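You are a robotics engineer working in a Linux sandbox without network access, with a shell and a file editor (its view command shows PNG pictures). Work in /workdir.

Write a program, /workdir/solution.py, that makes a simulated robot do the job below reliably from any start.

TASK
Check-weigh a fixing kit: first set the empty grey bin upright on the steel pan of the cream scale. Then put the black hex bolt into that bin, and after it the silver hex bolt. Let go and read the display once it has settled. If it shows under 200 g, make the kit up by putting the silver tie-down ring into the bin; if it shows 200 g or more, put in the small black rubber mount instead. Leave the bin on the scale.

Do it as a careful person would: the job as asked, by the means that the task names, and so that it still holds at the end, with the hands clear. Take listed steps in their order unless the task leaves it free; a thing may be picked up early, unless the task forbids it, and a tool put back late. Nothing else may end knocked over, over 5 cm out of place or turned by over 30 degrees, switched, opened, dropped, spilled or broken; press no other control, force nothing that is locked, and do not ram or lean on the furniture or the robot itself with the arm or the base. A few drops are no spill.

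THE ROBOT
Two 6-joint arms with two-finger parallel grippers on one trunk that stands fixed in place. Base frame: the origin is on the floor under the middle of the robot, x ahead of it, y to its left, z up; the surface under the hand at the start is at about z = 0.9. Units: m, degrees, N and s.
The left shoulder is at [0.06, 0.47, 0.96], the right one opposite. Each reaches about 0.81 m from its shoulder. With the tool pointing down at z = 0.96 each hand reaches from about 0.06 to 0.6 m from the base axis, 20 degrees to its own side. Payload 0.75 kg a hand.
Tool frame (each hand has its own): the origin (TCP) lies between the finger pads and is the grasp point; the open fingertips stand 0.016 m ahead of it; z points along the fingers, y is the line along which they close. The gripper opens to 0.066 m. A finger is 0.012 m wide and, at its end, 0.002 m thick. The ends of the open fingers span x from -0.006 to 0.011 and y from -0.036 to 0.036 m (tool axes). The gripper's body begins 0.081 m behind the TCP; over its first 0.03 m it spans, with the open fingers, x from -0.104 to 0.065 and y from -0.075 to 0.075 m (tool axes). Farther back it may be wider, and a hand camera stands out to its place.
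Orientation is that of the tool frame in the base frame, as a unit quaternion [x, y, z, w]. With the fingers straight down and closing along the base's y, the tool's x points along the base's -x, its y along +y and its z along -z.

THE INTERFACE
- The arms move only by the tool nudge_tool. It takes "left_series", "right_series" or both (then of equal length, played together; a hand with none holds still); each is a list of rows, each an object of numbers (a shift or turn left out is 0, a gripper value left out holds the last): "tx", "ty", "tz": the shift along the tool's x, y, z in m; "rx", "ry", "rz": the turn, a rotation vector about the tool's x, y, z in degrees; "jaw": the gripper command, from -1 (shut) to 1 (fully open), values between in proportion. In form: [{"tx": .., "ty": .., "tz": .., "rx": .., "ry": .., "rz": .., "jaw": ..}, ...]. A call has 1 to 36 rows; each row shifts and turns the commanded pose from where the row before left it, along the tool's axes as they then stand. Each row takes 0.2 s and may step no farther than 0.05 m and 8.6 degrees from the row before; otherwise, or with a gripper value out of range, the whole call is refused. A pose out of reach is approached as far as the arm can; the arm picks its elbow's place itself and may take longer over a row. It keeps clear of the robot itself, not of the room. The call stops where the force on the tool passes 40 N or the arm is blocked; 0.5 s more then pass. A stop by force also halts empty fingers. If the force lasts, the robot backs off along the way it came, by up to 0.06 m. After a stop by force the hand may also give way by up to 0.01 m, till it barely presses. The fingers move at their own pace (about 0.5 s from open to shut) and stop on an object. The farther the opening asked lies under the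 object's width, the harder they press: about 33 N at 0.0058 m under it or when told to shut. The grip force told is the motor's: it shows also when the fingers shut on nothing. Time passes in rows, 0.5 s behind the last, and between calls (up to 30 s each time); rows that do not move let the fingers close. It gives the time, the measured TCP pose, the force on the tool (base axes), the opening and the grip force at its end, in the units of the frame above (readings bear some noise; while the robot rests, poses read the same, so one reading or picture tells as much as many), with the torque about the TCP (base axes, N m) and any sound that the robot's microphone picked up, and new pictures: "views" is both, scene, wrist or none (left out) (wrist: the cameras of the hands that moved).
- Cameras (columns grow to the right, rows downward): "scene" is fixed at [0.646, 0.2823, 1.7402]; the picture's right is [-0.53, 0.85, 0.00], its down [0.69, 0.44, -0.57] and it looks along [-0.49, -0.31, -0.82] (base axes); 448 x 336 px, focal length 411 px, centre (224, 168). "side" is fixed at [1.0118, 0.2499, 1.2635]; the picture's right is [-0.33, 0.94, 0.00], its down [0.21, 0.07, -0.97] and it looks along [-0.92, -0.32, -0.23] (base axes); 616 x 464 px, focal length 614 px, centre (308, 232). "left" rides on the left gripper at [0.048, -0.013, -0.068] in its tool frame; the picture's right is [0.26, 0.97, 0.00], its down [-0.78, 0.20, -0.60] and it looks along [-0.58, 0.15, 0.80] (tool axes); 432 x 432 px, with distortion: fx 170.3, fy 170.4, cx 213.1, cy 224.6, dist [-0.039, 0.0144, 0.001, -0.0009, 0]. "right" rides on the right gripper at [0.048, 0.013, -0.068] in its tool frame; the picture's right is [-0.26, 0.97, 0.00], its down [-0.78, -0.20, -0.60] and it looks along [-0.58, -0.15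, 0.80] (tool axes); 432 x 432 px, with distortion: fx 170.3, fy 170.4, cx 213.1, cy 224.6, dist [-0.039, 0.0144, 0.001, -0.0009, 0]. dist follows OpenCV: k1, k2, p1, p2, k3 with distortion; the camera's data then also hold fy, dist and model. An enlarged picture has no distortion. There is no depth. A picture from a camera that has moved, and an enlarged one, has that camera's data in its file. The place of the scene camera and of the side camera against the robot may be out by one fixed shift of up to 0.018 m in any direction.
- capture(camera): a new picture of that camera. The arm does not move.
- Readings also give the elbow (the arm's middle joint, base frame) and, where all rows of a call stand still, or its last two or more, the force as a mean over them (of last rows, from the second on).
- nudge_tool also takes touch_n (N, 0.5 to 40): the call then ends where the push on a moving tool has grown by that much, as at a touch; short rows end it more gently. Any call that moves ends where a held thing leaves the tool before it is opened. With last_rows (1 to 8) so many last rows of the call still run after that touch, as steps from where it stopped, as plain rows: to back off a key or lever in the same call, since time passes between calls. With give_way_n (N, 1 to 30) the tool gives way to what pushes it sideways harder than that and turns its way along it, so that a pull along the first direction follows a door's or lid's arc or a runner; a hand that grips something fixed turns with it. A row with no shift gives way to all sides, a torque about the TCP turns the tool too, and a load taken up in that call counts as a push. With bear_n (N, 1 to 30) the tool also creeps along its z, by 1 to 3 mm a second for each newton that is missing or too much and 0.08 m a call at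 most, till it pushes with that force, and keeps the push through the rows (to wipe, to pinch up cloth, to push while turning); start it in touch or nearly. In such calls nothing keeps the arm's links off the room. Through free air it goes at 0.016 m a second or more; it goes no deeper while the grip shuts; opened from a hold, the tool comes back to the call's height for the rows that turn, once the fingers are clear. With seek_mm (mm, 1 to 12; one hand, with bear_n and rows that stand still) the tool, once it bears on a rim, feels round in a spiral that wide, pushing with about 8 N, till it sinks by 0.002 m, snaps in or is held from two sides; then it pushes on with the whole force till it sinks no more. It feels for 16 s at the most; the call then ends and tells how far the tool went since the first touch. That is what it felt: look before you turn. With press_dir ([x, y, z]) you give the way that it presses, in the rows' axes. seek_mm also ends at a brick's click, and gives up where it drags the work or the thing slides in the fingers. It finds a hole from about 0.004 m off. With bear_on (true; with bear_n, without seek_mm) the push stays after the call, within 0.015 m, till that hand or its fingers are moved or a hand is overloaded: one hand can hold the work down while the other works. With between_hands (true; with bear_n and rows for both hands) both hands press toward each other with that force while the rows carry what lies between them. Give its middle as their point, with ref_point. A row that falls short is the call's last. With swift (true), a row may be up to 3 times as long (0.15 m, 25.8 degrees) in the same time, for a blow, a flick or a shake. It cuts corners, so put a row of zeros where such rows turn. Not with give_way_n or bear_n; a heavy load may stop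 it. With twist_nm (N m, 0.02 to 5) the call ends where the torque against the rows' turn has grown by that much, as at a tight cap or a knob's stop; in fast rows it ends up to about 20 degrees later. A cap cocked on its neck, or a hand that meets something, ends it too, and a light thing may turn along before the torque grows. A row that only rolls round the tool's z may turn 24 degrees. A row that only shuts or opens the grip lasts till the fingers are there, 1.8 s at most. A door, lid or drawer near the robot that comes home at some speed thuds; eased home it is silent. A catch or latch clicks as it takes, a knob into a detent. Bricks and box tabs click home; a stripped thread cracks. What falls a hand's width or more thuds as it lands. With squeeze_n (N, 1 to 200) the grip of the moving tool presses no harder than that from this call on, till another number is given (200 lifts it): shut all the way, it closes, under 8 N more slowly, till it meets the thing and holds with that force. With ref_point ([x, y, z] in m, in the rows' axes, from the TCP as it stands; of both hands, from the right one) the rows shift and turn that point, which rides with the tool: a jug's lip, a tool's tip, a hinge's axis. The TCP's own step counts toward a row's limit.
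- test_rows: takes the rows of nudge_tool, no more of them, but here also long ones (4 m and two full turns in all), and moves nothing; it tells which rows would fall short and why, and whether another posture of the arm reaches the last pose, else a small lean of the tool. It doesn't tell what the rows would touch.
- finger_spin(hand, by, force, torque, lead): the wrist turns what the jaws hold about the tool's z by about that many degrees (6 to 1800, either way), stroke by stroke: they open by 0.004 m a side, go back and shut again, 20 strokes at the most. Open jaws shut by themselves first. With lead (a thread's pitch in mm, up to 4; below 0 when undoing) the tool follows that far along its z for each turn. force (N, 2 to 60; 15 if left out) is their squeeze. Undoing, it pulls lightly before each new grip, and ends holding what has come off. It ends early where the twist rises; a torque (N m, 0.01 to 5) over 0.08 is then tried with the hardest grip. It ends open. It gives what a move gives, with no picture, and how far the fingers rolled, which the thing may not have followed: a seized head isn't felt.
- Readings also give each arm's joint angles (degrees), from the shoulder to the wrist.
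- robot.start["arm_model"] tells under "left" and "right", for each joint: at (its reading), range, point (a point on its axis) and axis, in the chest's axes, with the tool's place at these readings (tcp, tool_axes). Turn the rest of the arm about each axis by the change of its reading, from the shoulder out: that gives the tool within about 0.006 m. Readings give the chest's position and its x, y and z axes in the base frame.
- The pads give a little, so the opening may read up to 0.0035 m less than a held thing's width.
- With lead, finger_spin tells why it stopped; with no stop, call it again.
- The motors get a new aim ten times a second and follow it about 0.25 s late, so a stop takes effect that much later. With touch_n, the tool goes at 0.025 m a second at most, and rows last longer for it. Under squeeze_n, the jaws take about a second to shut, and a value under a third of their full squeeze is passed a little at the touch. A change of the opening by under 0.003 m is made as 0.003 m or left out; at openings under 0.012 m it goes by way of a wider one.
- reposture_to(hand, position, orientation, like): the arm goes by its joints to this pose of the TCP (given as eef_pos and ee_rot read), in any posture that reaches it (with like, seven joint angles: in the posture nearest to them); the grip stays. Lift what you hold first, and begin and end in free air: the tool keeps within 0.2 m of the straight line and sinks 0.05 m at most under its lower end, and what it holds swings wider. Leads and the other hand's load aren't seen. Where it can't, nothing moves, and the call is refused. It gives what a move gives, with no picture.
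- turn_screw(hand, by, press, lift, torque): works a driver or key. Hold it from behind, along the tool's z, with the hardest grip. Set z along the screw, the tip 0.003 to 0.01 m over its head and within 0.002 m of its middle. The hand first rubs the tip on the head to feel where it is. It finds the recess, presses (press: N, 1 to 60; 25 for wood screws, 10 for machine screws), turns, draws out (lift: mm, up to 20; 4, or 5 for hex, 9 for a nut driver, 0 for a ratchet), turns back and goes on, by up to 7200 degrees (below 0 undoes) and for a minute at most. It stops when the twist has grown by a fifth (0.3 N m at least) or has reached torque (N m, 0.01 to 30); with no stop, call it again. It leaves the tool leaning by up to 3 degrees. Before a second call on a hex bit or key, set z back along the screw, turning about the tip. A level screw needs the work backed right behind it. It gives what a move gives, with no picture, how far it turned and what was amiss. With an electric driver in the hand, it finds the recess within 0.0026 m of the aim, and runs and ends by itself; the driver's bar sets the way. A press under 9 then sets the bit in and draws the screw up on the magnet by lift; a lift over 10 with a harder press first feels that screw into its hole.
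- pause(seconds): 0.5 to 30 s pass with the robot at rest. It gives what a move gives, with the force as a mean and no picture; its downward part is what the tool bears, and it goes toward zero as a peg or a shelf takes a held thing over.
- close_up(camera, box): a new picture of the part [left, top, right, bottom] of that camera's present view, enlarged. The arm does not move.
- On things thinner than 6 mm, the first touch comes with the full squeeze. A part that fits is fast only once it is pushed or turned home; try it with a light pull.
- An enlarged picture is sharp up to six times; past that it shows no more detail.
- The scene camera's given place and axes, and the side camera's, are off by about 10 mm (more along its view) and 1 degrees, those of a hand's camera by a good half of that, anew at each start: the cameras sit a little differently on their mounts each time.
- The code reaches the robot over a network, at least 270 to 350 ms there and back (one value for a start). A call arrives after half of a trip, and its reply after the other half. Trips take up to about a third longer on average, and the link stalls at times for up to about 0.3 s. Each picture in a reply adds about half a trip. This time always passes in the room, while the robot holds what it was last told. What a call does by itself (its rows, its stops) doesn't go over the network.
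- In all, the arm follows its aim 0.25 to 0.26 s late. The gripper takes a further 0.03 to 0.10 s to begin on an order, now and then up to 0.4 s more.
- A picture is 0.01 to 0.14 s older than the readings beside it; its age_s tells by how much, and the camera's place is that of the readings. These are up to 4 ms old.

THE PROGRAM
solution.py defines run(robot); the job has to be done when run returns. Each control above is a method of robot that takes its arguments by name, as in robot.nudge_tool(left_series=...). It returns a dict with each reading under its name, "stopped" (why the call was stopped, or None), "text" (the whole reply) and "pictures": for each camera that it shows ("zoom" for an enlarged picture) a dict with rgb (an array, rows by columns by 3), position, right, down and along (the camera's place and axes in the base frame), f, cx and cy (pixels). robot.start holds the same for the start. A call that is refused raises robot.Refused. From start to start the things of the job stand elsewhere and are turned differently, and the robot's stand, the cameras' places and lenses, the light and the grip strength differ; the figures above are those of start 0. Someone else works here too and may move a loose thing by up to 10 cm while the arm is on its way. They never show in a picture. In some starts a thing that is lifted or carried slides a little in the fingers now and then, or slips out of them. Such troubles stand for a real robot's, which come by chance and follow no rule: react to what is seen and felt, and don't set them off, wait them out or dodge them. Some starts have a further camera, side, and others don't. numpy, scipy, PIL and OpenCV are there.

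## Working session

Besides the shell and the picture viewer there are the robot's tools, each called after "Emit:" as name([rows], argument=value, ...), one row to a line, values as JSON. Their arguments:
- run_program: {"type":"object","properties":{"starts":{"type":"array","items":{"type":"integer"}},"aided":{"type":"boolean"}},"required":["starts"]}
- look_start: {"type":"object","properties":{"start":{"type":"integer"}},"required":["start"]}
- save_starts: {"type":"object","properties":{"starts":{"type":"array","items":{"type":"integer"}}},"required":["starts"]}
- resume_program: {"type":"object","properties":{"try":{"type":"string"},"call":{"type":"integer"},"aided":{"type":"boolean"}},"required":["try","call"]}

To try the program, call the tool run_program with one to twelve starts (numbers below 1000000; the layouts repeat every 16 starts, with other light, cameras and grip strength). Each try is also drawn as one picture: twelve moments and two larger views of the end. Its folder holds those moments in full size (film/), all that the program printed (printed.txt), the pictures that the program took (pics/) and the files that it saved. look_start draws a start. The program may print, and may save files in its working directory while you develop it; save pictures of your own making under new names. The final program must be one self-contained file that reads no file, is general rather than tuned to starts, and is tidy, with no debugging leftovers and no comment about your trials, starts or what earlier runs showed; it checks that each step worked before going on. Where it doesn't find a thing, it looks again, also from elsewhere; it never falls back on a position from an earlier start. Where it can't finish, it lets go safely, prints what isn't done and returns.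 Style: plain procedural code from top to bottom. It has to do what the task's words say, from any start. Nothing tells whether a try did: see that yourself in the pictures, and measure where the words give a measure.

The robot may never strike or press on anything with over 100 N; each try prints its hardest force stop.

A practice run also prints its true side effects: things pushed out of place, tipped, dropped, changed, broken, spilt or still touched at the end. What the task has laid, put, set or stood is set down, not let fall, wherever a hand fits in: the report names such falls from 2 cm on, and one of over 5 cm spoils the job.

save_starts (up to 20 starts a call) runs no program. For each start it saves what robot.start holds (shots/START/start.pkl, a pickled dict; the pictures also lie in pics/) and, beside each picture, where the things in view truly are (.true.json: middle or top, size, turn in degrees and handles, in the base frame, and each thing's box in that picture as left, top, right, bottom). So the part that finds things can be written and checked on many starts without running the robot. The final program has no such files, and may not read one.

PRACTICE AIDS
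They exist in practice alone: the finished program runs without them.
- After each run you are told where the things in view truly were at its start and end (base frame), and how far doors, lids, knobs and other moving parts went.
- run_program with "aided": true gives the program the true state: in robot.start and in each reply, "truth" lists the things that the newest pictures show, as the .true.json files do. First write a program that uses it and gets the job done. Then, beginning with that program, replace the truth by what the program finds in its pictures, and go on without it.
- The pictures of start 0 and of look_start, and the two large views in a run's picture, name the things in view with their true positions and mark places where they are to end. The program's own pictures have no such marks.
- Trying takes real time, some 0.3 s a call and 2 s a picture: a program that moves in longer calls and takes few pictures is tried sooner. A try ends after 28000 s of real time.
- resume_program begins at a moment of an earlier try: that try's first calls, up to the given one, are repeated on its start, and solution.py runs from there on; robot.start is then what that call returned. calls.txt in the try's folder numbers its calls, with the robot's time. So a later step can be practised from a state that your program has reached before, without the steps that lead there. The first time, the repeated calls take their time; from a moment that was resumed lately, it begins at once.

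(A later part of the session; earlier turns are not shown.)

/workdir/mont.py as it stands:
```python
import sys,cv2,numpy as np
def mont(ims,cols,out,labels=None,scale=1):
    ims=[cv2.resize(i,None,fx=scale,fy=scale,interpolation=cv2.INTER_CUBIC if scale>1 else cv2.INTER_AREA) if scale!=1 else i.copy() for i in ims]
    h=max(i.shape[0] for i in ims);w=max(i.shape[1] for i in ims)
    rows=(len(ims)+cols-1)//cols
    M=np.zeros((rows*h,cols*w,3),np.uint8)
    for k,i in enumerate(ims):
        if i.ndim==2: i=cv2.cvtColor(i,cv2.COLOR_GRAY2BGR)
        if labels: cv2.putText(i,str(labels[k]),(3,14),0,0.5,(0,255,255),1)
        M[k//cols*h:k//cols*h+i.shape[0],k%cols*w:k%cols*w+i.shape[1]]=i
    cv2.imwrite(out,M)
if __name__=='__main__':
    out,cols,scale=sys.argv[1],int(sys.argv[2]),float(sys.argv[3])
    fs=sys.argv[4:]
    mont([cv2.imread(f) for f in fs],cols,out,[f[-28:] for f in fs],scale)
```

View /workdir/tmp/a.png

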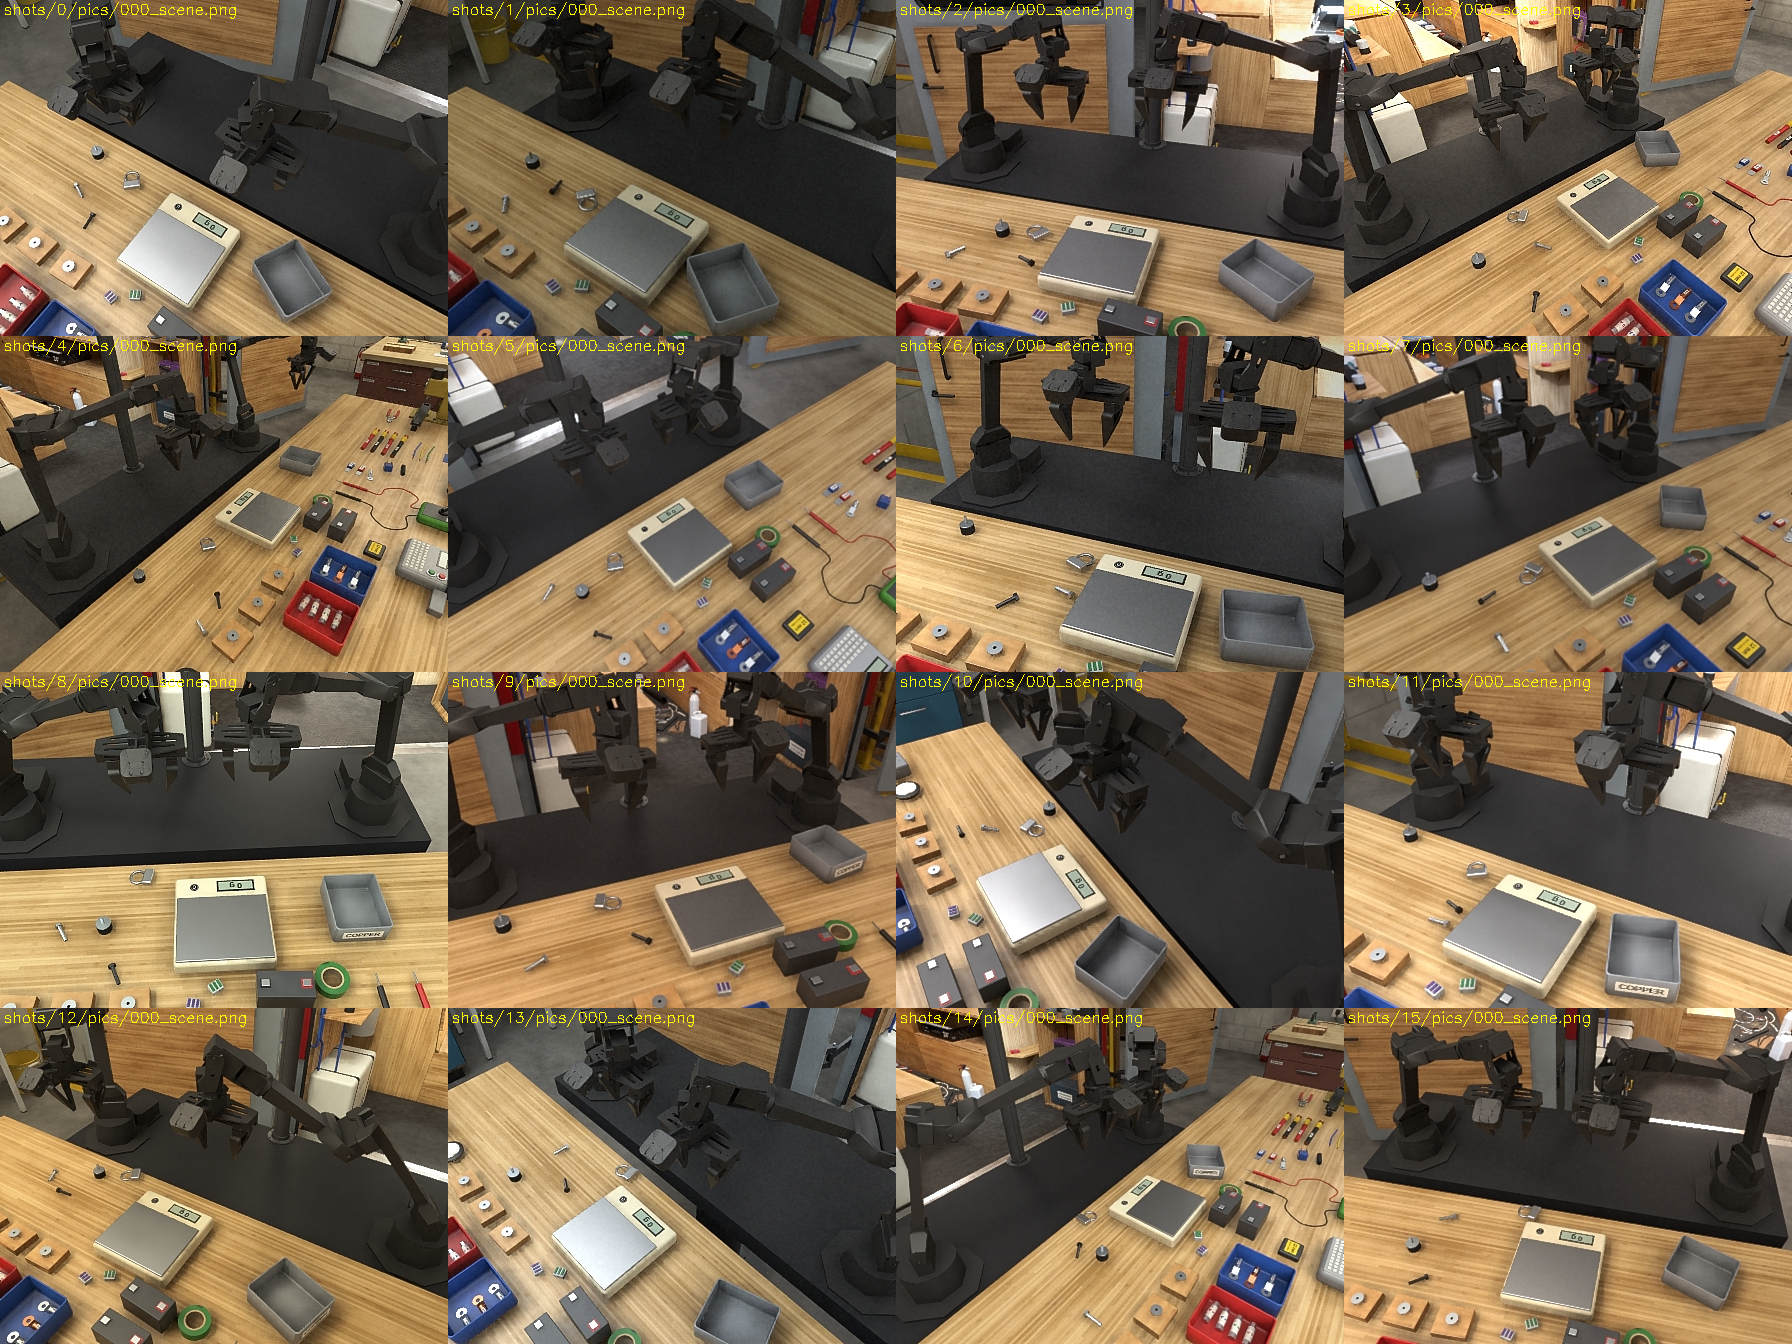

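View /workdir/tmp/b.png

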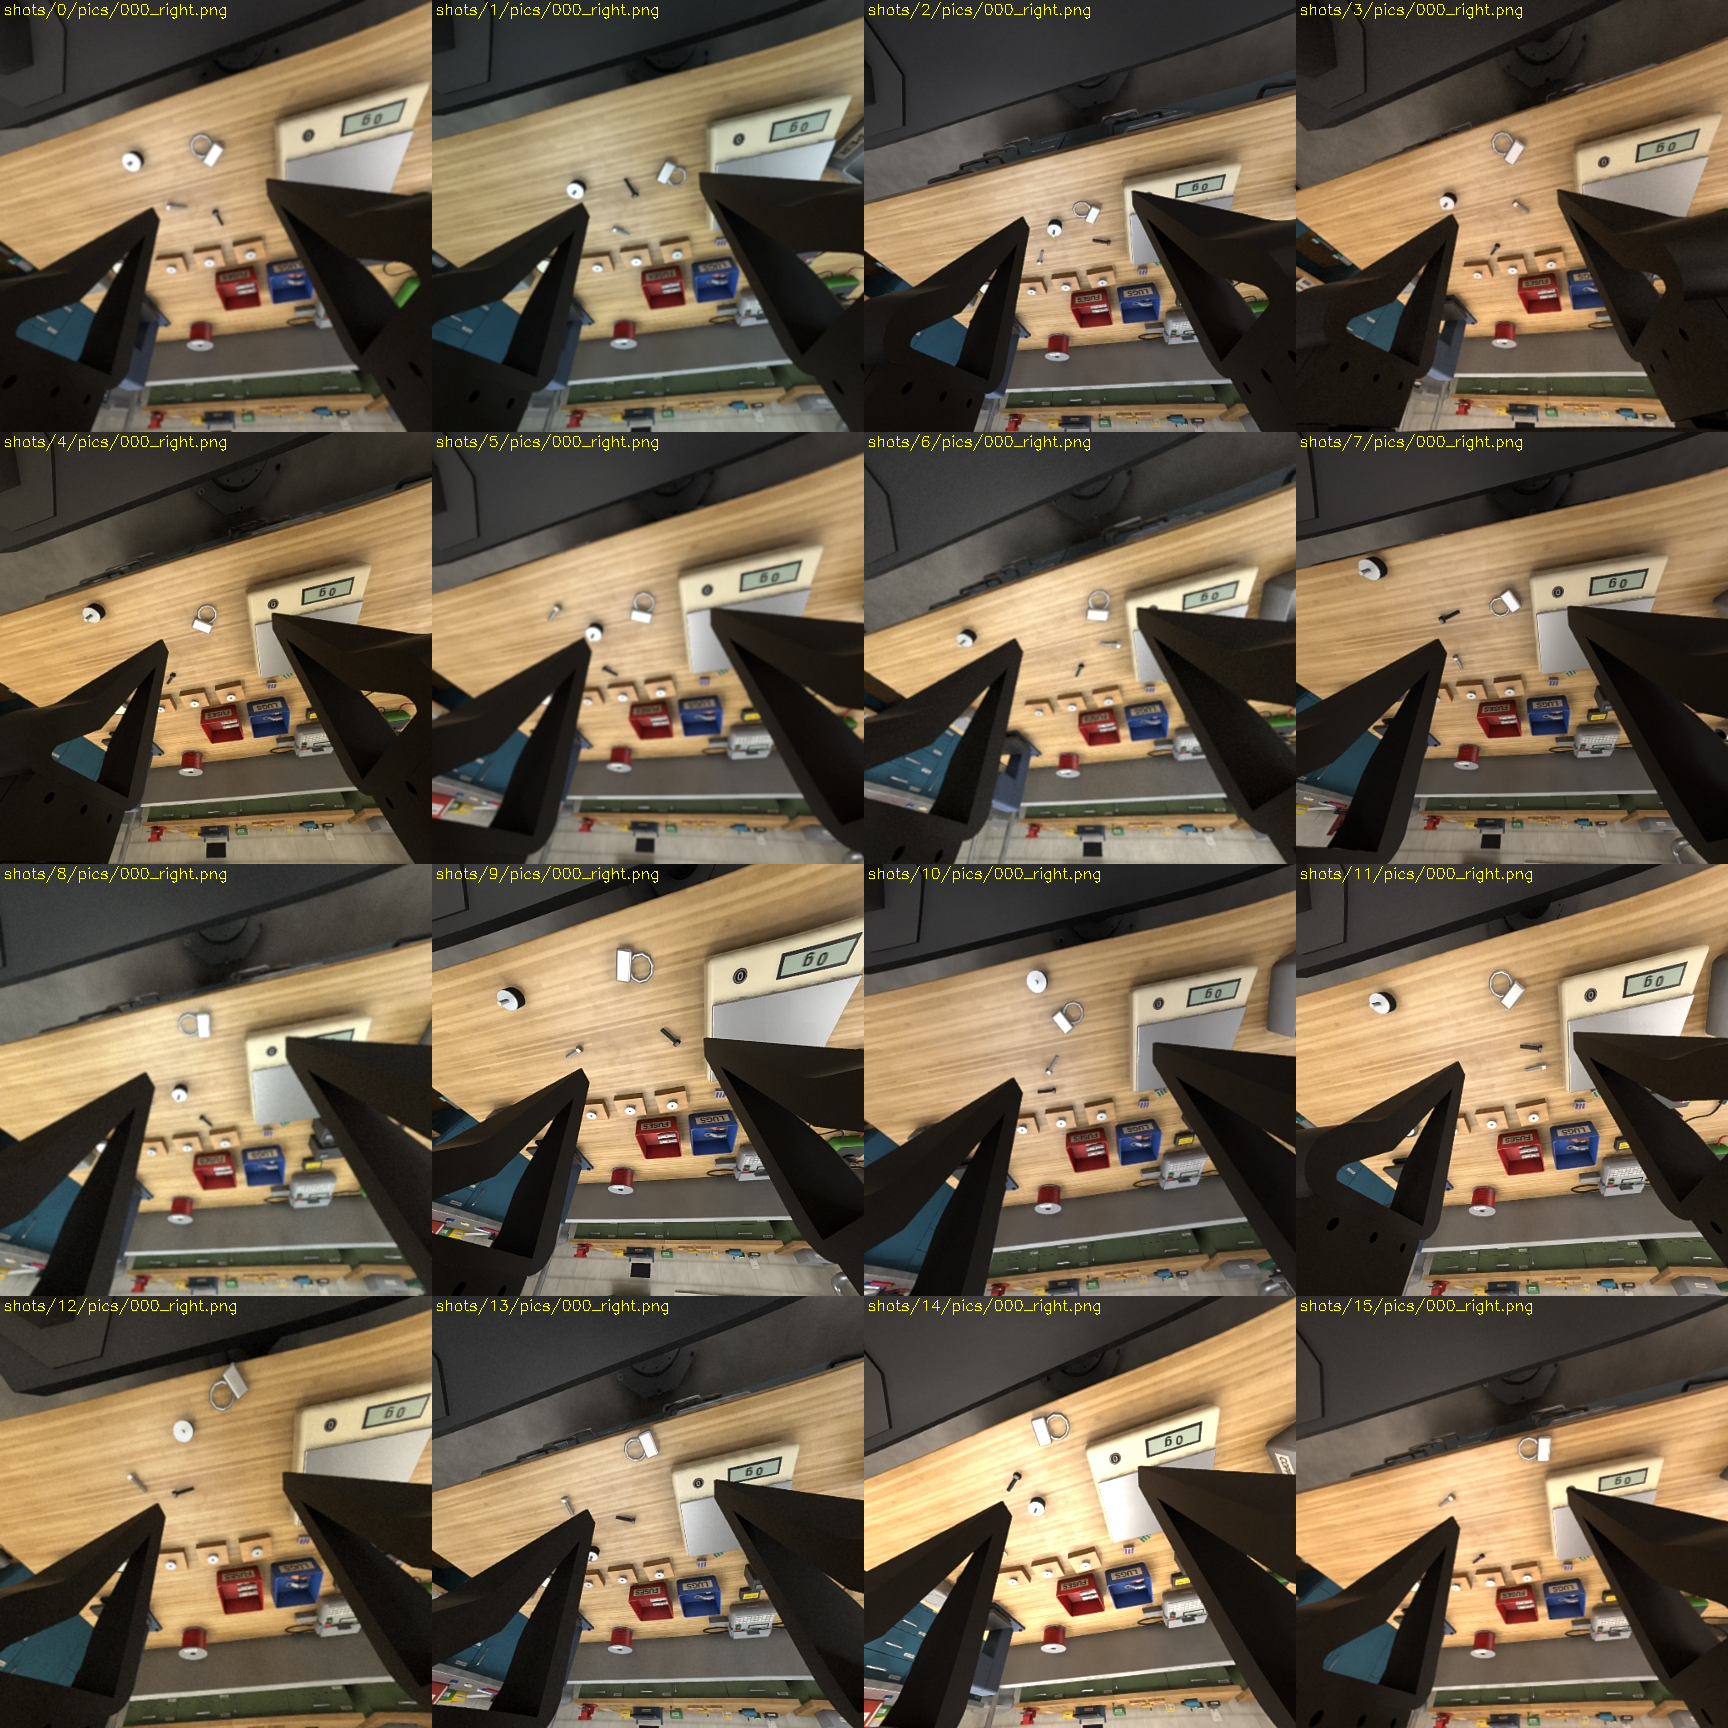

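```bash
cd /workdir; cat > cams.py <<'E'
import pickle,numpy as np
from scipy.spatial.transform import Rotation as R
np.set_printoptions(precision=3,suppress=True,linewidth=200)
for s in range(16):
    st=pickle.load(open(f'shots/{s}/start.pkl','rb'))
    for h in ('right','left'):
        p=st['pictures'][h]; Rm=R.from_quat(st[h+'_ee_rot']).as_matrix()
        print(s,h,Rm.T@(p['position']-st[h+'_eef_pos']),Rm.T@p['along'],Rm.T@p['right'],p['f'],p['cx'],p['cy'],p.get('dist'),p.get('model'),p['rgb'].shape, st[h+'_grip_width'])
E
python3 cams.py; python3 mont.py tmp/a.png 4 0.7 shots/{0..15}/pics/000_left.png
```

```text
0 right [ 0.048  0.012 -0.067] [-0.577 -0.153  0.802] [-0.257  0.967 -0.001] 170.3 213.1 224.6 [-0.039  0.014  0.001 -0.001  0.   ] radial (432, 432, 3) 0.066
0 left [ 0.048 -0.011 -0.067] [-0.576  0.154  0.803] [ 0.254  0.967 -0.003] 170.3 213.1 224.6 [-0.039  0.014  0.001 -0.001  0.   ] radial (432, 432, 3) 0.066
1 right [ 0.047  0.013 -0.067] [-0.576 -0.153  0.803] [-0.255  0.967  0.   ] 170.3 213.1 224.6 [-0.039  0.014  0.001 -0.001  0.   ] radial (432, 432, 3) 0.0661
1 left [ 0.048 -0.013 -0.067] [-0.576  0.153  0.803] [ 0.256  0.967 -0.001] 170.3 213.1 224.6 [-0.039  0.014  0.001 -0.001  0.   ] radial (432, 432, 3) 0.0661
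2 right [ 0.048  0.012 -0.067] [-0.578 -0.151  0.802] [-0.256  0.967 -0.002] 170.3 213.1 224.6 [-0.039  0.014  0.001 -0.001  0.   ] radial (432, 432, 3) 0.0659
2 left [ 0.047 -0.011 -0.066] [-0.576  0.153  0.803] [0.257 0.966 0.   ] 170.3 213.1 224.6 [-0.039  0.014  0.001 -0.001  0.   ] radial (432, 432, 3) 0.0659
3 right [ 0.048  0.012 -0.067] [-0.576 -0.153  0.803] [-0.256  0.967  0.001] 170.3 213.1 224.6 [-0.039  0.014  0.001 -0.001  0.   ] radial (432, 432, 3) 0.066
3 left [ 0.048 -0.011 -0.067] [-0.576  0.153  0.803] [ 0.256  0.967 -0.001] 170.3 213.1 224.6 [-0.039  0.014  0.001 -0.001  0.   ] radial (432, 432, 3) 0.066
4 right [ 0.047  0.013 -0.067] [-0.576 -0.154  0.803] [-0.256  0.967  0.001] 170.3 213.1 224.6 [-0.039  0.014  0.001 -0.001  0.   ] radial (432, 432, 3) 0.0659
4 left [ 0.047 -0.013 -0.067] [-0.577  0.152  0.803] [0.255 0.967 0.   ] 170.3 213.1 224.6 [-0.039  0.014  0.001 -0.001  0.   ] radial (432, 432, 3) 0.0659
5 right [ 0.047  0.013 -0.067] [-0.576 -0.152  0.803] [-0.257  0.967 -0.001] 170.3 213.1 224.6 [-0.039  0.014  0.001 -0.001  0.   ] radial (432, 432, 3) 0.0659
5 left [ 0.048 -0.014 -0.067] [-0.577  0.153  0.803] [ 0.256  0.967 -0.   ] 170.3 213.1 224.6 [-0.039  0.014  0.001 -0.001  0.   ] radial (432, 432, 3) 0.0659
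6 right [ 0.047  0.012 -0.067] [-0.577 -0.152  0.803] [-0.254  0.967  0.   ] 170.3 213.1 224.6 [-0.039  0.014  0.001 -0.001  0.   ] radial (432, 432, 3) 0.066
6 left [ 0.048 -0.013 -0.067] [-0.577  0.154  0.802] [0.258 0.966 0.001] 170.3 213.1 224.6 [-0.039  0.014  0.001 -0.001  0.   ] radial (432, 432, 3) 0.066
7 right [ 0.047  0.013 -0.067] [-0.576 -0.153  0.803] [-0.257  0.966  0.   ] 170.3 213.1 224.6 [-0.039  0.014  0.001 -0.001  0.   ] radial (432, 432, 3) 0.0659
7 left [ 0.049 -0.013 -0.066] [-0.578  0.153  0.802] [ 0.256  0.967 -0.   ] 170.3 213.1 224.6 [-0.039  0.014  0.001 -0.001  0.   ] radial (432, 432, 3) 0.0659
8 right [ 0.047  0.012 -0.067] [-0.575 -0.154  0.803] [-0.255  0.967  0.003] 170.3 213.1 224.6 [-0.039  0.014  0.001 -0.001  0.   ] radial (432, 432, 3) 0.066
8 left [ 0.048 -0.013 -0.067] [-0.577  0.152  0.802] [0.257 0.966 0.001] 170.3 213.1 224.6 [-0.039  0.014  0.001 -0.001  0.   ] radial (432, 432, 3) 0.066
9 right [ 0.047  0.012 -0.067] [-0.577 -0.153  0.802] [-0.258  0.966 -0.001] 170.3 213.1 224.6 [-0.039  0.014  0.001 -0.001  0.   ] radial (432, 432, 3) 0.0661
9 left [ 0.049 -0.012 -0.067] [-0.579  0.152  0.801] [0.255 0.967 0.001] 170.3 213.1 224.6 [-0.039  0.014  0.001 -0.001  0.   ] radial (432, 432, 3) 0.0661
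10 right [ 0.048  0.013 -0.067] [-0.576 -0.154  0.803] [-0.258  0.966  0.001] 170.3 213.1 224.6 [-0.039  0.014  0.001 -0.001  0.   ] radial (432, 432, 3) 0.0659
10 left [ 0.047 -0.013 -0.067] [-0.576  0.154  0.803] [ 0.256  0.967 -0.001] 170.3 213.1 224.6 [-0.039  0.014  0.001 -0.001  0.   ] radial (432, 432, 3) 0.0659
11 right [ 0.047  0.013 -0.067] [-0.577 -0.152  0.802] [-0.255  0.967 -0.   ] 170.3 213.1 224.6 [-0.039  0.014  0.001 -0.001  0.   ] radial (432, 432, 3) 0.066
11 left [ 0.047 -0.014 -0.067] [-0.575  0.153  0.804] [ 0.256  0.967 -0.001] 170.3 213.1 224.6 [-0.039  0.014  0.001 -0.001  0.   ] radial (432, 432, 3) 0.066
12 right [ 0.048  0.013 -0.067] [-0.578 -0.153  0.802] [-0.255  0.967  0.   ] 170.3 213.1 224.6 [-0.039  0.014  0.001 -0.001  0.   ] radial (432, 432, 3) 0.0659
12 left [ 0.046 -0.013 -0.066] [-0.578  0.151  0.802] [0.256 0.967 0.002] 170.3 213.1 224.6 [-0.039  0.014  0.001 -0.001  0.   ] radial (432, 432, 3) 0.0659
13 right [ 0.048  0.013 -0.067] [-0.578 -0.151  0.802] [-0.255  0.967 -0.001] 170.3 213.1 224.6 [-0.039  0.014  0.001 -0.001  0.   ] radial (432, 432, 3) 0.0661
13 left [ 0.047 -0.012 -0.067] [-0.576  0.154  0.803] [ 0.256  0.967 -0.001] 170.3 213.1 224.6 [-0.039  0.014  0.001 -0.001  0.   ] radial (432, 432, 3) 0.0661
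14 right [ 0.048  0.013 -0.067] [-0.576 -0.155  0.803] [-0.257  0.966  0.003] 170.3 213.1 224.6 [-0.039  0.014  0.001 -0.001  0.   ] radial (432, 432, 3) 0.066
14 left [ 0.047 -0.012 -0.067] [-0.579  0.152  0.801] [0.256 0.967 0.001] 170.3 213.1 224.6 [-0.039  0.014  0.001 -0.001  0.   ] radial (432, 432, 3) 0.066
15 right [ 0.048  0.012 -0.067] [-0.577 -0.153  0.802] [-0.257  0.966  0.   ] 170.3 213.1 224.6 [-0.039  0.014  0.001 -0.001  0.   ] radial (432, 432, 3) 0.0659
15 left [ 0.046 -0.012 -0.066] [-0.576  0.154  0.803] [ 0.257  0.966 -0.002] 170.3 213.1 224.6 [-0.039  0.014  0.001 -0.001  0.   ] radial (432, 432, 3) 0.0659
```

View /workdir/tmp/a.png

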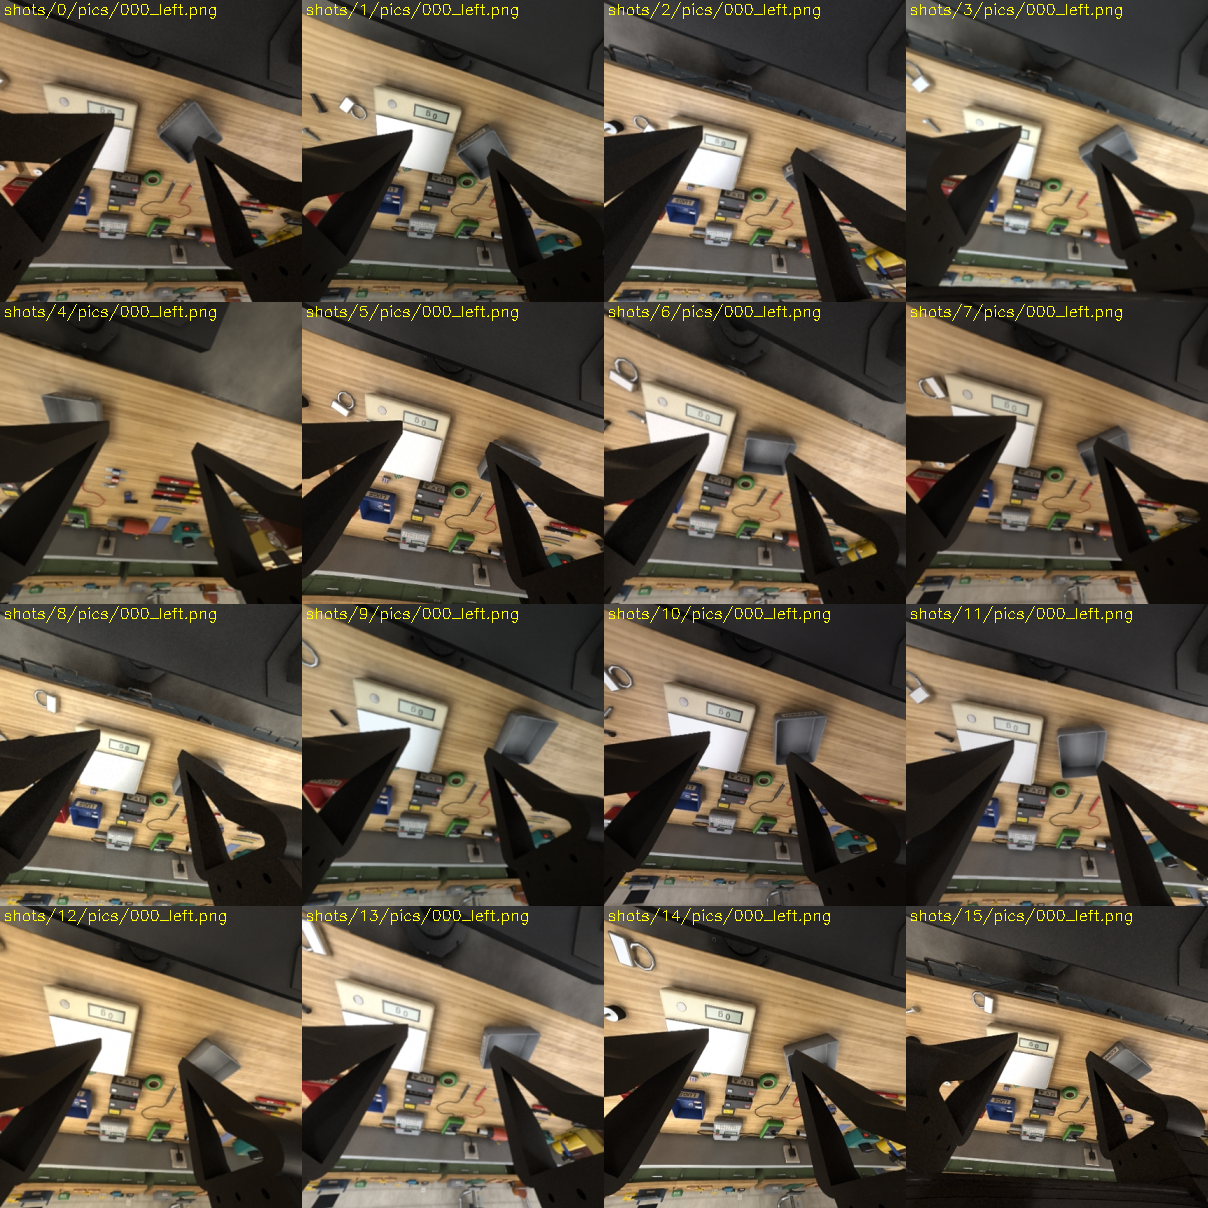

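```bash
cd /workdir; cat > base_dev.py <<'E'
import numpy as np, pickle, cv2, time
from scipy.spatial.transform import Rotation as Rot
np.set_printoptions(precision=4,suppress=True,linewidth=200)
LOG=[]
def down(yaw=0,pitch=0):
    return Rot.from_euler('z',yaw,degrees=True).as_matrix()@Rot.from_euler('y',pitch,degrees=True).as_matrix()@np.diag([-1.,1,-1])
def pose(r,h): return np.array(r[h+'_eef_pos']),Rot.from_quat(r[h+'_ee_rot']).as_matrix()
def rows(p0,R0,p1,R1,step=0.04,ang=8,jaw=None):
    rv=Rot.from_matrix(R0.T@R1).as_rotvec(degrees=True)
    n=max(1,int(np.ceil(np.linalg.norm(p1-p0)/step)),int(np.ceil(np.linalg.norm(rv)/ang)))
    out=[];R=R0
    for i in range(n):
        t=R.T@(p1-p0)/n
        row=dict(tx=t[0],ty=t[1],tz=t[2],rx=rv[0]/n,ry=rv[1]/n,rz=rv[2]/n)
        row={k:float(v) for k,v in row.items()}
        if jaw is not None: row['jaw']=jaw
        out.append(row);R=R@Rot.from_rotvec(rv/n,degrees=True).as_matrix()
    return out
def log(tag,r):
    LOG.append((tag,r)); return r
def save():
    pickle.dump(LOG,open('log.pkl','wb'))
E
cat base_dev.py > solution.py; cat >> solution.py <<'E'
def run(robot):
    r=log('start',robot.start)
    cmd={h:pose(r,h) for h in('left','right')}
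    def go(h,p,R,**k):
        p=np.array(p,float)
        rr=rows(*cmd[h],p,R,k.pop('step',0.04),jaw=k.pop('jaw',None))
        r=robot.nudge_tool(**{h+'_series':rr},**k)
        cmd[h]=(p,R)
        q,Q=pose(r,h)
        print(h,'t',r['time_s'],'cmd',p,'err',q-p,Rot.from_matrix(Q@R.T).as_rotvec(degrees=True),r[h+'_ft_force'],r['stopped'],r[h+'_grip_width'])
        return log('go',r)
    T={}
    for t in r['truth']['things'] if isinstance(r['truth'],dict) else r['truth']:
        T.setdefault(t['name'],[]).append(t)
    print({k:len(v) for k,v in T.items()})
    b=T['hex bolt'][0]['box']
    cx,cy=(b[0]+b[2])/2,(b[1]+b[3])/2
    r=log('zoom',robot.close_up(camera='scene',box=[int(cx-75),int(cy-75),int(cx+75),int(cy+37)]))
    print(r['text']); print({k:(v if k!='rgb' else v.shape) for k,v in r['pictures']['zoom'].items()})
    r=log('zoom',robot.close_up(camera='right',box=[108,108,324,324]))
    print({k:(v if k!='rgb' else v.shape) for k,v in r['pictures']['zoom'].items()})
    for j in (0.3,-0.3,-1,1):
        r=log('jaw',robot.nudge_tool(right_series=[{'jaw':j}],left_series=[{'jaw':j}],views='wrist'))
        print(r['time_s'],r['right_grip_width'],r['right_grasp_force'],r['right_eef_pos'])
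    print(r['text'])
    r=go('left',[0.3,0.3,1.12],down(0),views='wrist')
    for name in ('hex bolt','tie-down ring','rubber mount'):
      for t in T[name]:
        c=np.array(t['centre'])
        r=go('right',[c[0]+0.02,c[1],1.0],down(0),views='wrist')
        r=log('zoom',robot.close_up(camera='right',box=[108,60,324,276]))
        r=go('right',[c[0],c[1],0.97],down(0),views='wrist')
        r=go('right',[c[0],c[1],0.97],down(0))
        r=go('right',[c[0],c[1],1.02],down(0))
    save()
E
```

```text
(no output)
```

Emit:
run_program(starts=[0], aided=true)

```text
start 0: the program crashed; ended at 0 s after 0 calls; force stops 0; side effects: none; picture: runs/002_start0/film.png
truly, at the start (base frame, m): parts bin middle [0.33, 0.235, 0.925], turned -30.0 degrees; parts scale pan top [0.415, 0.0, 0.941], turned -90.0 degrees; hex bolt middle [0.443, -0.22, 0.907], turned 10.0 degrees; hex bolt middle [0.395, -0.296, 0.907], turned 66.0 degrees; tie-down ring middle [0.303, -0.209, 0.907], turned 132.0 degrees; rubber mount middle [0.288, -0.332, 0.92], turned -130.0 degrees; scale tare button middle [0.317, -0.055, 0.935], slid to -0.0 (shut 0.0, open 0.002); parts scale middle [0.39, 0.0, 0.92], turned -90.0 degrees; first pronged nut middle [0.55, -0.17, 0.925], slid to 0.0 (shut 0.0, open 0.008); second pronged nut middle [0.55, -0.27, 0.925], slid to 0.0 (shut 0.0, open 0.008); test battery middle [0.54, 0.1, 0.927], turned -93.0 degrees; mounting block middle [0.55, -0.17, 0.909], turned -87.0 degrees; insulating tape middle [0.52, 0.19, 0.909], turned -90.0 degrees; mounting block middle [0.55, -0.27, 0.909], turned -92.0 degrees; wire connector middle [0.52, -0.02, 0.908], turned -60.0 degrees; wire connector middle [0.55, -0.06, 0.908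], turned -100.0 degrees
truly, at the end (base frame, m): parts bin middle [0.33, 0.235, 0.925], turned -30.0 degrees; parts scale pan top [0.415, 0.0, 0.941], turned -90.0 degrees; hex bolt middle [0.443, -0.22, 0.907], turned 10.0 degrees; hex bolt middle [0.395, -0.296, 0.907], turned 66.0 degrees; tie-down ring middle [0.303, -0.209, 0.907], turned 132.0 degrees; rubber mount middle [0.288, -0.332, 0.92], turned -130.0 degrees; scale tare button middle [0.317, -0.055, 0.935], slid to -0.0 (shut 0.0, open 0.002); parts scale middle [0.39, 0.0, 0.92], turned -90.0 degrees; first pronged nut middle [0.55, -0.17, 0.925], slid to 0.0 (shut 0.0, open 0.008); second pronged nut middle [0.55, -0.27, 0.925], slid to 0.0 (shut 0.0, open 0.008); test battery middle [0.54, 0.1, 0.927], turned -93.0 degrees; mounting block middle [0.55, -0.17, 0.909], turned -87.0 degrees; insulating tape middle [0.52, 0.19, 0.909], turned -90.0 degrees; mounting block middle [0.55, -0.27, 0.909], turned -92.0 degrees; wire connector middle [0.52, -0.02, 0.908], turned -60.0 degrees; wire connector middle [0.55, -0.06, 0.908], turned -100.0 degrees
truly, parts that move: scale tare button slides from 0 (shut) to 2 (open) mm: -0 at the start, -0 to -0 on the way, -0 at the end; first pronged nut slides from 0 (shut) to 8 (open) mm: 0 at the start, 0 to 0 on the way, 0 at the end; second pronged nut slides from 0 (shut) to 8 (open) mm: 0 at the start, 0 to 0 on the way, 0 at the end
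{'parts bin': 1, 'parts scale pan': 1, 'hex bolt': 2, 'tie-down ring': 1, 'rubber mount': 1, 'scale tare button': 1, 'parts scale': 1, 'first pronged nut': 1, 'second pronged nut': 1, 'test battery': 1, 'mounting block': 2, 'insulating tape': 1, 'wire connector': 2}
Traceback (most recent call last):
  File "solution.py", line 38, in run
    b=T['hex bolt'][0]['box']
      ~~~~~~~~~~~~~~~~^^^^^^^
KeyError: 'box'
```

```bash
cd /workdir; python3 - <<'E'
s=open('solution.py').read()
s=s.replace("""    b=T['hex bolt'][0]['box']
    cx,cy=(b[0]+b[2])/2,(b[1]+b[3])/2
""","""    print(T['hex bolt'])
    P=r['pictures']['scene']; d=np.array(T['hex bolt'][0]['centre'])-P['position']
    cx,cy=P['cx']+P['f']*(d@P['right'])/(d@P['along']),P['cy']+P['f']*(d@P['down'])/(d@P['along'])
""")
open('solution.py','w').write(s)
E
```

```text
(no output)
```

Emit:
run_program(starts=[0], aided=true)

```text
start 0: the program ran to its end; ended at 33 s after 27 calls; force stops 0; side effects: none; picture: runs/003_start0/film.png
truly, at the start (base frame, m): parts bin middle [0.33, 0.235, 0.925], turned -30.0 degrees; parts scale pan top [0.415, 0.0, 0.941], turned -90.0 degrees; hex bolt middle [0.443, -0.22, 0.907], turned 10.0 degrees; hex bolt middle [0.395, -0.296, 0.907], turned 66.0 degrees; tie-down ring middle [0.303, -0.209, 0.907], turned 132.0 degrees; rubber mount middle [0.288, -0.332, 0.92], turned -130.0 degrees; scale tare button middle [0.317, -0.055, 0.935], slid to -0.0 (shut 0.0, open 0.002); parts scale middle [0.39, 0.0, 0.92], turned -90.0 degrees; first pronged nut middle [0.55, -0.17, 0.925], slid to 0.0 (shut 0.0, open 0.008); second pronged nut middle [0.55, -0.27, 0.925], slid to 0.0 (shut 0.0, open 0.008); test battery middle [0.54, 0.1,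 0.927], turned -93.0 degrees; mounting block middle [0.55, -0.17, 0.909], turned -87.0 degrees; insulating tape middle [0.52, 0.19, 0.909], turned -90.0 degrees; mounting block middle [0.55, -0.27, 0.909], turned -92.0 degrees; wire connector middle [0.52, -0.02, 0.908], turned -60.0 degrees; wire connector middle [0.55, -0.06, 0.908], turned -100.0 degrees
truly, at the end (base frame, m): parts bin middle [0.33, 0.235, 0.925], turned -30.0 degrees; parts scale pan top [0.415, 0.0, 0.941], turned -90.0 degrees; hex bolt middle [0.487, -0.301, 0.907], turned 9.0 degrees; hex bolt middle [0.395, -0.296, 0.907], turned 66.0 degrees; tie-down ring middle [0.303, -0.209, 0.907], turned 132.0 degrees; rubber mount middle [0.288, -0.332, 0.92], turned -130.0 degrees; third pronged nut middle [0.55, -0.37, 0.925], slid to 0.0 (shut 0.0, open 0.008); second pronged nut middle [0.55, -0.27, 0.925], slid to 0.0 (shut 0.0, open 0.008); mounting block middle [0.55, -0.37, 0.909], turned -95.0 degrees; mounting block middle [0.55, -0.27, 0.909], turned -92.0 degrees; scale tare button middle [0.317, -0.055, 0.935], slid to -0.0 (shut 0.0, open 0.002); puck light middle [0.53, -0.5, 0.908], turned -90.0 degrees; first pronged nut middle [0.55, -0.17, 0.925], slid to 0.0 (shut 0.0, open 0.008); insulating tape middle [0.52, 0.19, 0.909], turned -90.0 degrees; mounting block middle [0.55, -0.17, 0.909], turned -87.0 degrees; strip fuse middle [0.52, 0.47, 0.906], turned -93.0 degrees
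truly, parts that move: scale tare button slides from 0 (shut) to 2 (open) mm: -0 at the start, -0 to -0 on the way, -0 at the end; first pronged nut slides from 0 (shut) to 8 (open) mm: 0 at the start, 0 to 0 on the way, 0 at the end; second pronged nut slides from 0 (shut) to 8 (open) mm: 0 at the start, 0 to 0 on the way, 0 at the end; third pronged nut slides from 0 (shut) to 8 (open) mm: 0 at the start, 0 to 0 on the way, 0 at the end
_grip_width: 0.0658
right_grasp_force: 0.2
right_joint angles: [49.4, 2.6, 0.0, 71.9, 0.0, 106.0, 49.2]
right_elbow: [0.108, -0.414, 1.2571]
left joints allow a turn about the tool's z of: [230.0, -110.0]
right joints allow a turn about the tool's z of: [120.0, -220.0]
chest position: [0.0001, -0.0002, 0.9599]
chest axes: [[1.0, 0.0, 0.0], [0.0, 1.0, 0.0], [0.0, 0.0, 1.0]]
left t 9.2 cmd [0.3  0.3  1.12] err [ 0.0014 -0.0009 -0.0018] [ 0.4584  0.9167 -0.1146] [10.5, -8.3, 9.2] None 0.0659
right t 11.4 cmd [ 0.463 -0.22   1.   ] err [-0.0037 -0.0034  0.0028] [-0.2292  0.4584 -0.1146] [-14.3, -9.4, -4.4] None 0.0658
right t 13.1 cmd [ 0.443 -0.22   0.97 ] err [ 0.003  -0.0033 -0.0103] [-0.9167  1.6041  0.    ] [17.3, 10.3, 1.8] None 0.0658
right t 14.3 cmd [ 0.443 -0.22   0.97 ] err [ 0.0021 -0.0038 -0.0107] [-0.9167  1.4896  0.    ] [16.1, 10.5, 1.6] None 0.0658
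right t 15.5 cmd [ 0.443 -0.22   1.02 ] err [ 0.0009 -0.0011 -0.0153] [-1.0312  1.7187 -0.1146] [1.0, -0.1, -7.7] None 0.0658
right t 17.1 cmd [ 0.415 -0.296  1.   ] err [ 0.0013  0.0013 -0.009 ] [-0.4583  1.375   0.    ] [14.4, 8.7, 1.9] None 0.0658
right t 18.8 cmd [ 0.395 -0.296  0.97 ] err [ 0.0005 -0.0001 -0.0071] [-0.4583  1.2604  0.1146] [13.6, 6.5, 0.8] None 0.0658
right t 20.0 cmd [ 0.395 -0.296  0.97 ] err [-0.0004  0.     -0.0078] [-0.3438  1.1459  0.1146] [14.0, 6.4, 1.5] None 0.0658
right t 21.2 cmd [ 0.395 -0.296  1.02 ] err [-0.0015 -0.0004 -0.0115] [-0.3438  1.2605  0.1146] [1.2, 0.0, -8.4] None 0.0658
right t 22.7 cmd [ 0.323 -0.209  1.   ] err [ 0.0005 -0.0009 -0.0045] [-0.4584  0.6875  0.    ] [10.2, 9.4, 3.2] None 0.0658
right t 24.4 cmd [ 0.303 -0.209  0.97 ] err [ 0.0007  0.0006 -0.004 ] [-0.6875  0.8021  0.    ] [11.2, 9.5, 1.0] None 0.0658
right t 25.6 cmd [ 0.303 -0.209  0.97 ] err [ 0.0001  0.0004 -0.0048] [-0.6875  0.6875  0.    ] [10.2, 10.1, 0.6] None 0.0658
right t 26.8 cmd [ 0.303 -0.209  1.02 ] err [-0.0008 -0.0004 -0.0087] [-0.8021  0.9167  0.    ] [-0.6, 1.2, -8.5] None 0.0658
right t 28.4 cmd [ 0.308 -0.332  1.   ] err [ 0.0016  0.0024 -0.0002] [-0.2292  0.573   0.1146] [10.6, 7.4, 3.9] None 0.0658
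right t 30.1 cmd [ 0.288 -0.332  0.97 ] err [ 0.0026 -0.0001  0.0018] [-0.2292  0.573   0.1146] [11.5, 5.3, 1.7] None 0.0658
right t 31.3 cmd [ 0.288 -0.332  0.97 ] err [0.0019 0.0001 0.0008] [-0.1146  0.4584  0.1146] [10.5, 5.0, 2.7] None 0.0658
right t 32.6 cmd [ 0.288 -0.332  1.02 ] err [ 0.0006 -0.0006 -0.0063] [-0.3438  0.8021  0.1146] [2.4, -0.1, -6.8] None 0.0658
```

```bash
cd /workdir; ls runs/003_start0 runs/003_start0/pics | head -80; head -50 runs/003_start0/printed.txt | cut -c1-600; cat runs/003_start0/calls.txt | head -12 | cut -c1-200
```

```text
runs/003_start0:
calls.txt
film
film.png
log.pkl
pics
printed.txt
solution.py

runs/003_start0/pics:
000_left.json
000_left.png
000_right.json
000_right.png
000_scene.json
000_scene.png
000_side.json
000_side.png
001_zoom.json
001_zoom.png
002_zoom.json
002_zoom.png
003_left.json
003_left.png
003_right.json
003_right.png
004_left.json
004_left.png
004_right.json
004_right.png
005_left.json
005_left.png
005_right.json
005_right.png
007_left.json
007_left.png
007_right.json
007_right.png
008_left.json
008_left.png
009_right.json
009_right.png
011_zoom.json
011_zoom.png
012_right.json
012_right.png
015_right.json
015_right.png
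017_zoom.json
017_zoom.png
018_right.json
018_right.png
021_right.json
021_right.png
023_zoom.json
023_zoom.png
024_right.json
024_right.png
027_right.json
027_right.png
029_zoom.json
029_zoom.png
030_right.json
030_right.png
{'parts bin': 1, 'parts scale pan': 1, 'hex bolt': 2, 'tie-down ring': 1, 'rubber mount': 1, 'scale tare button': 1, 'parts scale': 1, 'first pronged nut': 1, 'second pronged nut': 1, 'test battery': 1, 'mounting block': 2, 'insulating tape': 1, 'wire connector': 2}
[{'name': 'hex bolt', 'centre': [0.443, -0.22, 0.907], 'size': [0.042, 0.015, 0.013], 'yaw': 10.0, 'tilt': 0, 'foot_top_z': [0.9, 0.913]}, {'name': 'hex bolt', 'centre': [0.395, -0.296, 0.907], 'size': [0.042, 0.015, 0.013], 'yaw': 66.0, 'tilt': 0, 'foot_top_z': [0.9, 0.913]}]
2.99 times; it has an f, cx and cy of its own
{'position': array([0.646 , 0.2823, 1.7402]), 'right': array([-0.5339,  0.8456,  0.    ]), 'down': array([ 0.6923,  0.4371, -0.5741]), 'along': array([-0.4855, -0.3065, -0.8188]), 'f': 1227.1, 'cx': 642.1, 'cy': 72.4, 'age_s': 0.093, 'rgb': (336, 448, 3)}
{'position': array([ 0.2474, -0.1836,  1.2043]), 'right': array([ 0.2544,  0.9671, -0.0058]), 'down': array([ 0.7798, -0.2016,  0.5926]), 'along': array([ 0.572 , -0.1553, -0.8055]), 'f': 332.0, 'cx': 209.5, 'cy': 233.9, 'age_s': 0.087, 'rgb': (432, 432, 3)}
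2.1 0.043 0.2 [0.2951, -0.1965, 1.1374]
3.7 0.023 0.0 [0.2949, -0.1963, 1.1374]
5.2 0.0 25.6 [0.2947, -0.1961, 1.1374]
7.0 0.0658 0.2 [0.2948, -0.1961, 1.1375]
time_s: 7.0
left_eef_pos: [0.2685, 0.1092, 1.1362]
left_ee_rot: [0.0, 1.0, 0.005, -0.004]
left_ft_force: [-5.2, 8.0, -8.5]
left_mean force: [-5.06, 8.22, -8.36]
left_ft_torque: [-0.36, -0.21, -0.01]
left_grip_width: 0.0659
left_grasp_force: 0.1
left_joint angles: [59.9, 15.5, 0.0, 54.4, 0.2, 110.8, 59.9]
left_elbow: [0.1289, 0.3513, 1.233]
right_eef_pos: [0.2948, -0.1961, 1.1375]
right_ee_rot: [-0.001, 1.0, -0.002, -0.003]
right_ft_force: [-1.1, -0.3, -0.7]
right_mean force: [-0.98, -0.72, -0.9]
right_ft_torque: [-0.2, 0.02, -0.01]
right_grip_width: 0.0658
right_grasp_force: 0.2
right_joint angles: [49.4, 2.6, 0.0, 71.9, 0.0, 106.0, 49.2]
right_elbow: [0.108, -0.414, 1.2571]
left joints allow a turn about the tool's z of: [230.0, -110.0]
right joints allow a turn about the tool's z of: [120.0, -220.0]
chest position: [0.0001, -0.0002, 0.9599]
chest axes: [[1.0, 0.0, 0.0], [0.0, 1.0, 0.0], [0.0, 0.0, 1.0]]
left t 9.2 cmd [0.3  0.3  1.12] err [ 0.0014 -0.0009 -0.0018] [ 0.4584  0.9167 -0.1146] [10.5, -8.3, 9.2] None 0.0659
right t 11.4 cmd [ 0.463 -0.22   1.   ] err [-0.0037 -0.0034  0.0028] [-0.2292  0.4584 -0.1146] [-14.3, -9.4, -4.4] None 0.0658
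right t 13.1 cmd [ 0.443 -0.22   0.97 ] err [ 0.003  -0.0033 -0.0103] [-0.9167  1.6041  0.    ] [17.3, 10.3, 1.8] None 0.0658
right t 14.3 cmd [ 0.443 -0.22   0.97 ] err [ 0.0021 -0.0038 -0.0107] [-0.9167  1.4896  0.    ] [16.1, 10.5, 1.6] None 0.0658
right t 15.5 cmd [ 0.443 -0.22   1.02 ] err [ 0.0009 -0.0011 -0.0153] [-1.0312  1.7187 -0.1146] [1.0, -0.1, -7.7] None 0.0658
right t 17.1 cmd [ 0.415 -0.296  1.   ] err [ 0.0013  0.0013 -0.009 ] [-0.4583  1.375   0.    ] [14.4, 8.7, 1.9] None 0.0658
right t 18.8 cmd [ 0.395 -0.296  0.97 ] err [ 0.0005 -0.0001 -0.0071] [-0.4583  1.2604  0.1146] [13.6, 6.5, 0.8] None 0.0658
right t 20.0 cmd [ 0.395 -0.296  0.97 ] err [-0.0004  0.     -0.0078] [-0.3438  1.1459  0.1146] [14.0, 6.4, 1.5] None 0.0658
right t 21.2 cmd [ 0.395 -0.296  1.02 ] err [-0.0015 -0.0004 -0.0115] [-0.3438  1.2605  0.1146] [1.2, 0.0, -8.4] None 0.0658
right t 22.7 cmd [ 0.323 -0.209  1.   ] err [ 0.0005 -0.0009 -0.0045] [-0.4584  0.6875  0.    ] [10.2, 9.4, 3.2] None 0.0658
right t 24.4 cmd [ 0.303 -0.209  0.97 ] err [ 0.0007  0.0006 -0.004 ] [-0.6875  0.8021  0.    ] [11.2, 9.5, 1.0] None 0.0658
right t 25.6 cmd [ 0.303 -0.209  0.97 ] err [ 0.0001  0.0004 -0.0048] [-0.6875  0.6875  0.    ] [10.2, 10.1, 0.6] None 0.0658
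right t 26.8 cmd [ 0.303 -0.209  1.02 ] err [-0.0008 -0.0004 -0.0087] [-0.8021  0.9167  0.    ] [-0.6, 1.2, -8.5] None 0.0658
right t 28.4 cmd [ 0.308 -0.332  1.   ] err [ 0.0016  0.0024 -0.0002] [-0.2292  0.573   0.1146] [10.6, 7.4, 3.9] None 0.0658
right t 30.1 cmd [ 0.288 -0.332  0.97 ] err [ 0.0026 -0.0001  0.0018] [-0.2292  0.573   0.1146] [11.5, 5.3, 1.7] None 0.0658
right t 31.3 cmd [ 0.288 -0.332  0.97 ] err [0.0019 0.0001 0.0008] [-0.1146  0.4584  0.1146] [10.5, 5.0, 2.7] None 0.0658
right t 32.6 cmd [ 0.288 -0.332  1.02 ] err [ 0.0006 -0.0006 -0.0063] [-0.3438  0.8021  0.1146] [2.4, -0.1, -6.8] None 0.0658
1 0.2 s close_up
2 0.7 s close_up
3 2.1 s nudge_tool
4 3.7 s nudge_tool
5 5.2 s nudge_tool
6 7.0 s nudge_tool
7 9.2 s nudge_tool
8 11.4 s nudge_tool
9 11.9 s close_up
10 13.1 s nudge_tool
11 14.3 s nudge_tool
12 15.5 s nudge_tool
```

```bash
cd /workdir; p=runs/003_start0/pics; python3 mont.py tmp/a.png 4 1 $p/001_zoom.png $p/002_zoom.png $p/004_right.png $p/005_right.png $p/009_right.png $p/011_zoom.png $p/012_right.png $p/017_zoom.png $p/018_right.png $p/023_zoom.png $p/024_right.png $p/029_zoom.png $p/030_right.png $p/008_left.png $p/005_left.png
```

```text
(no output)
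```

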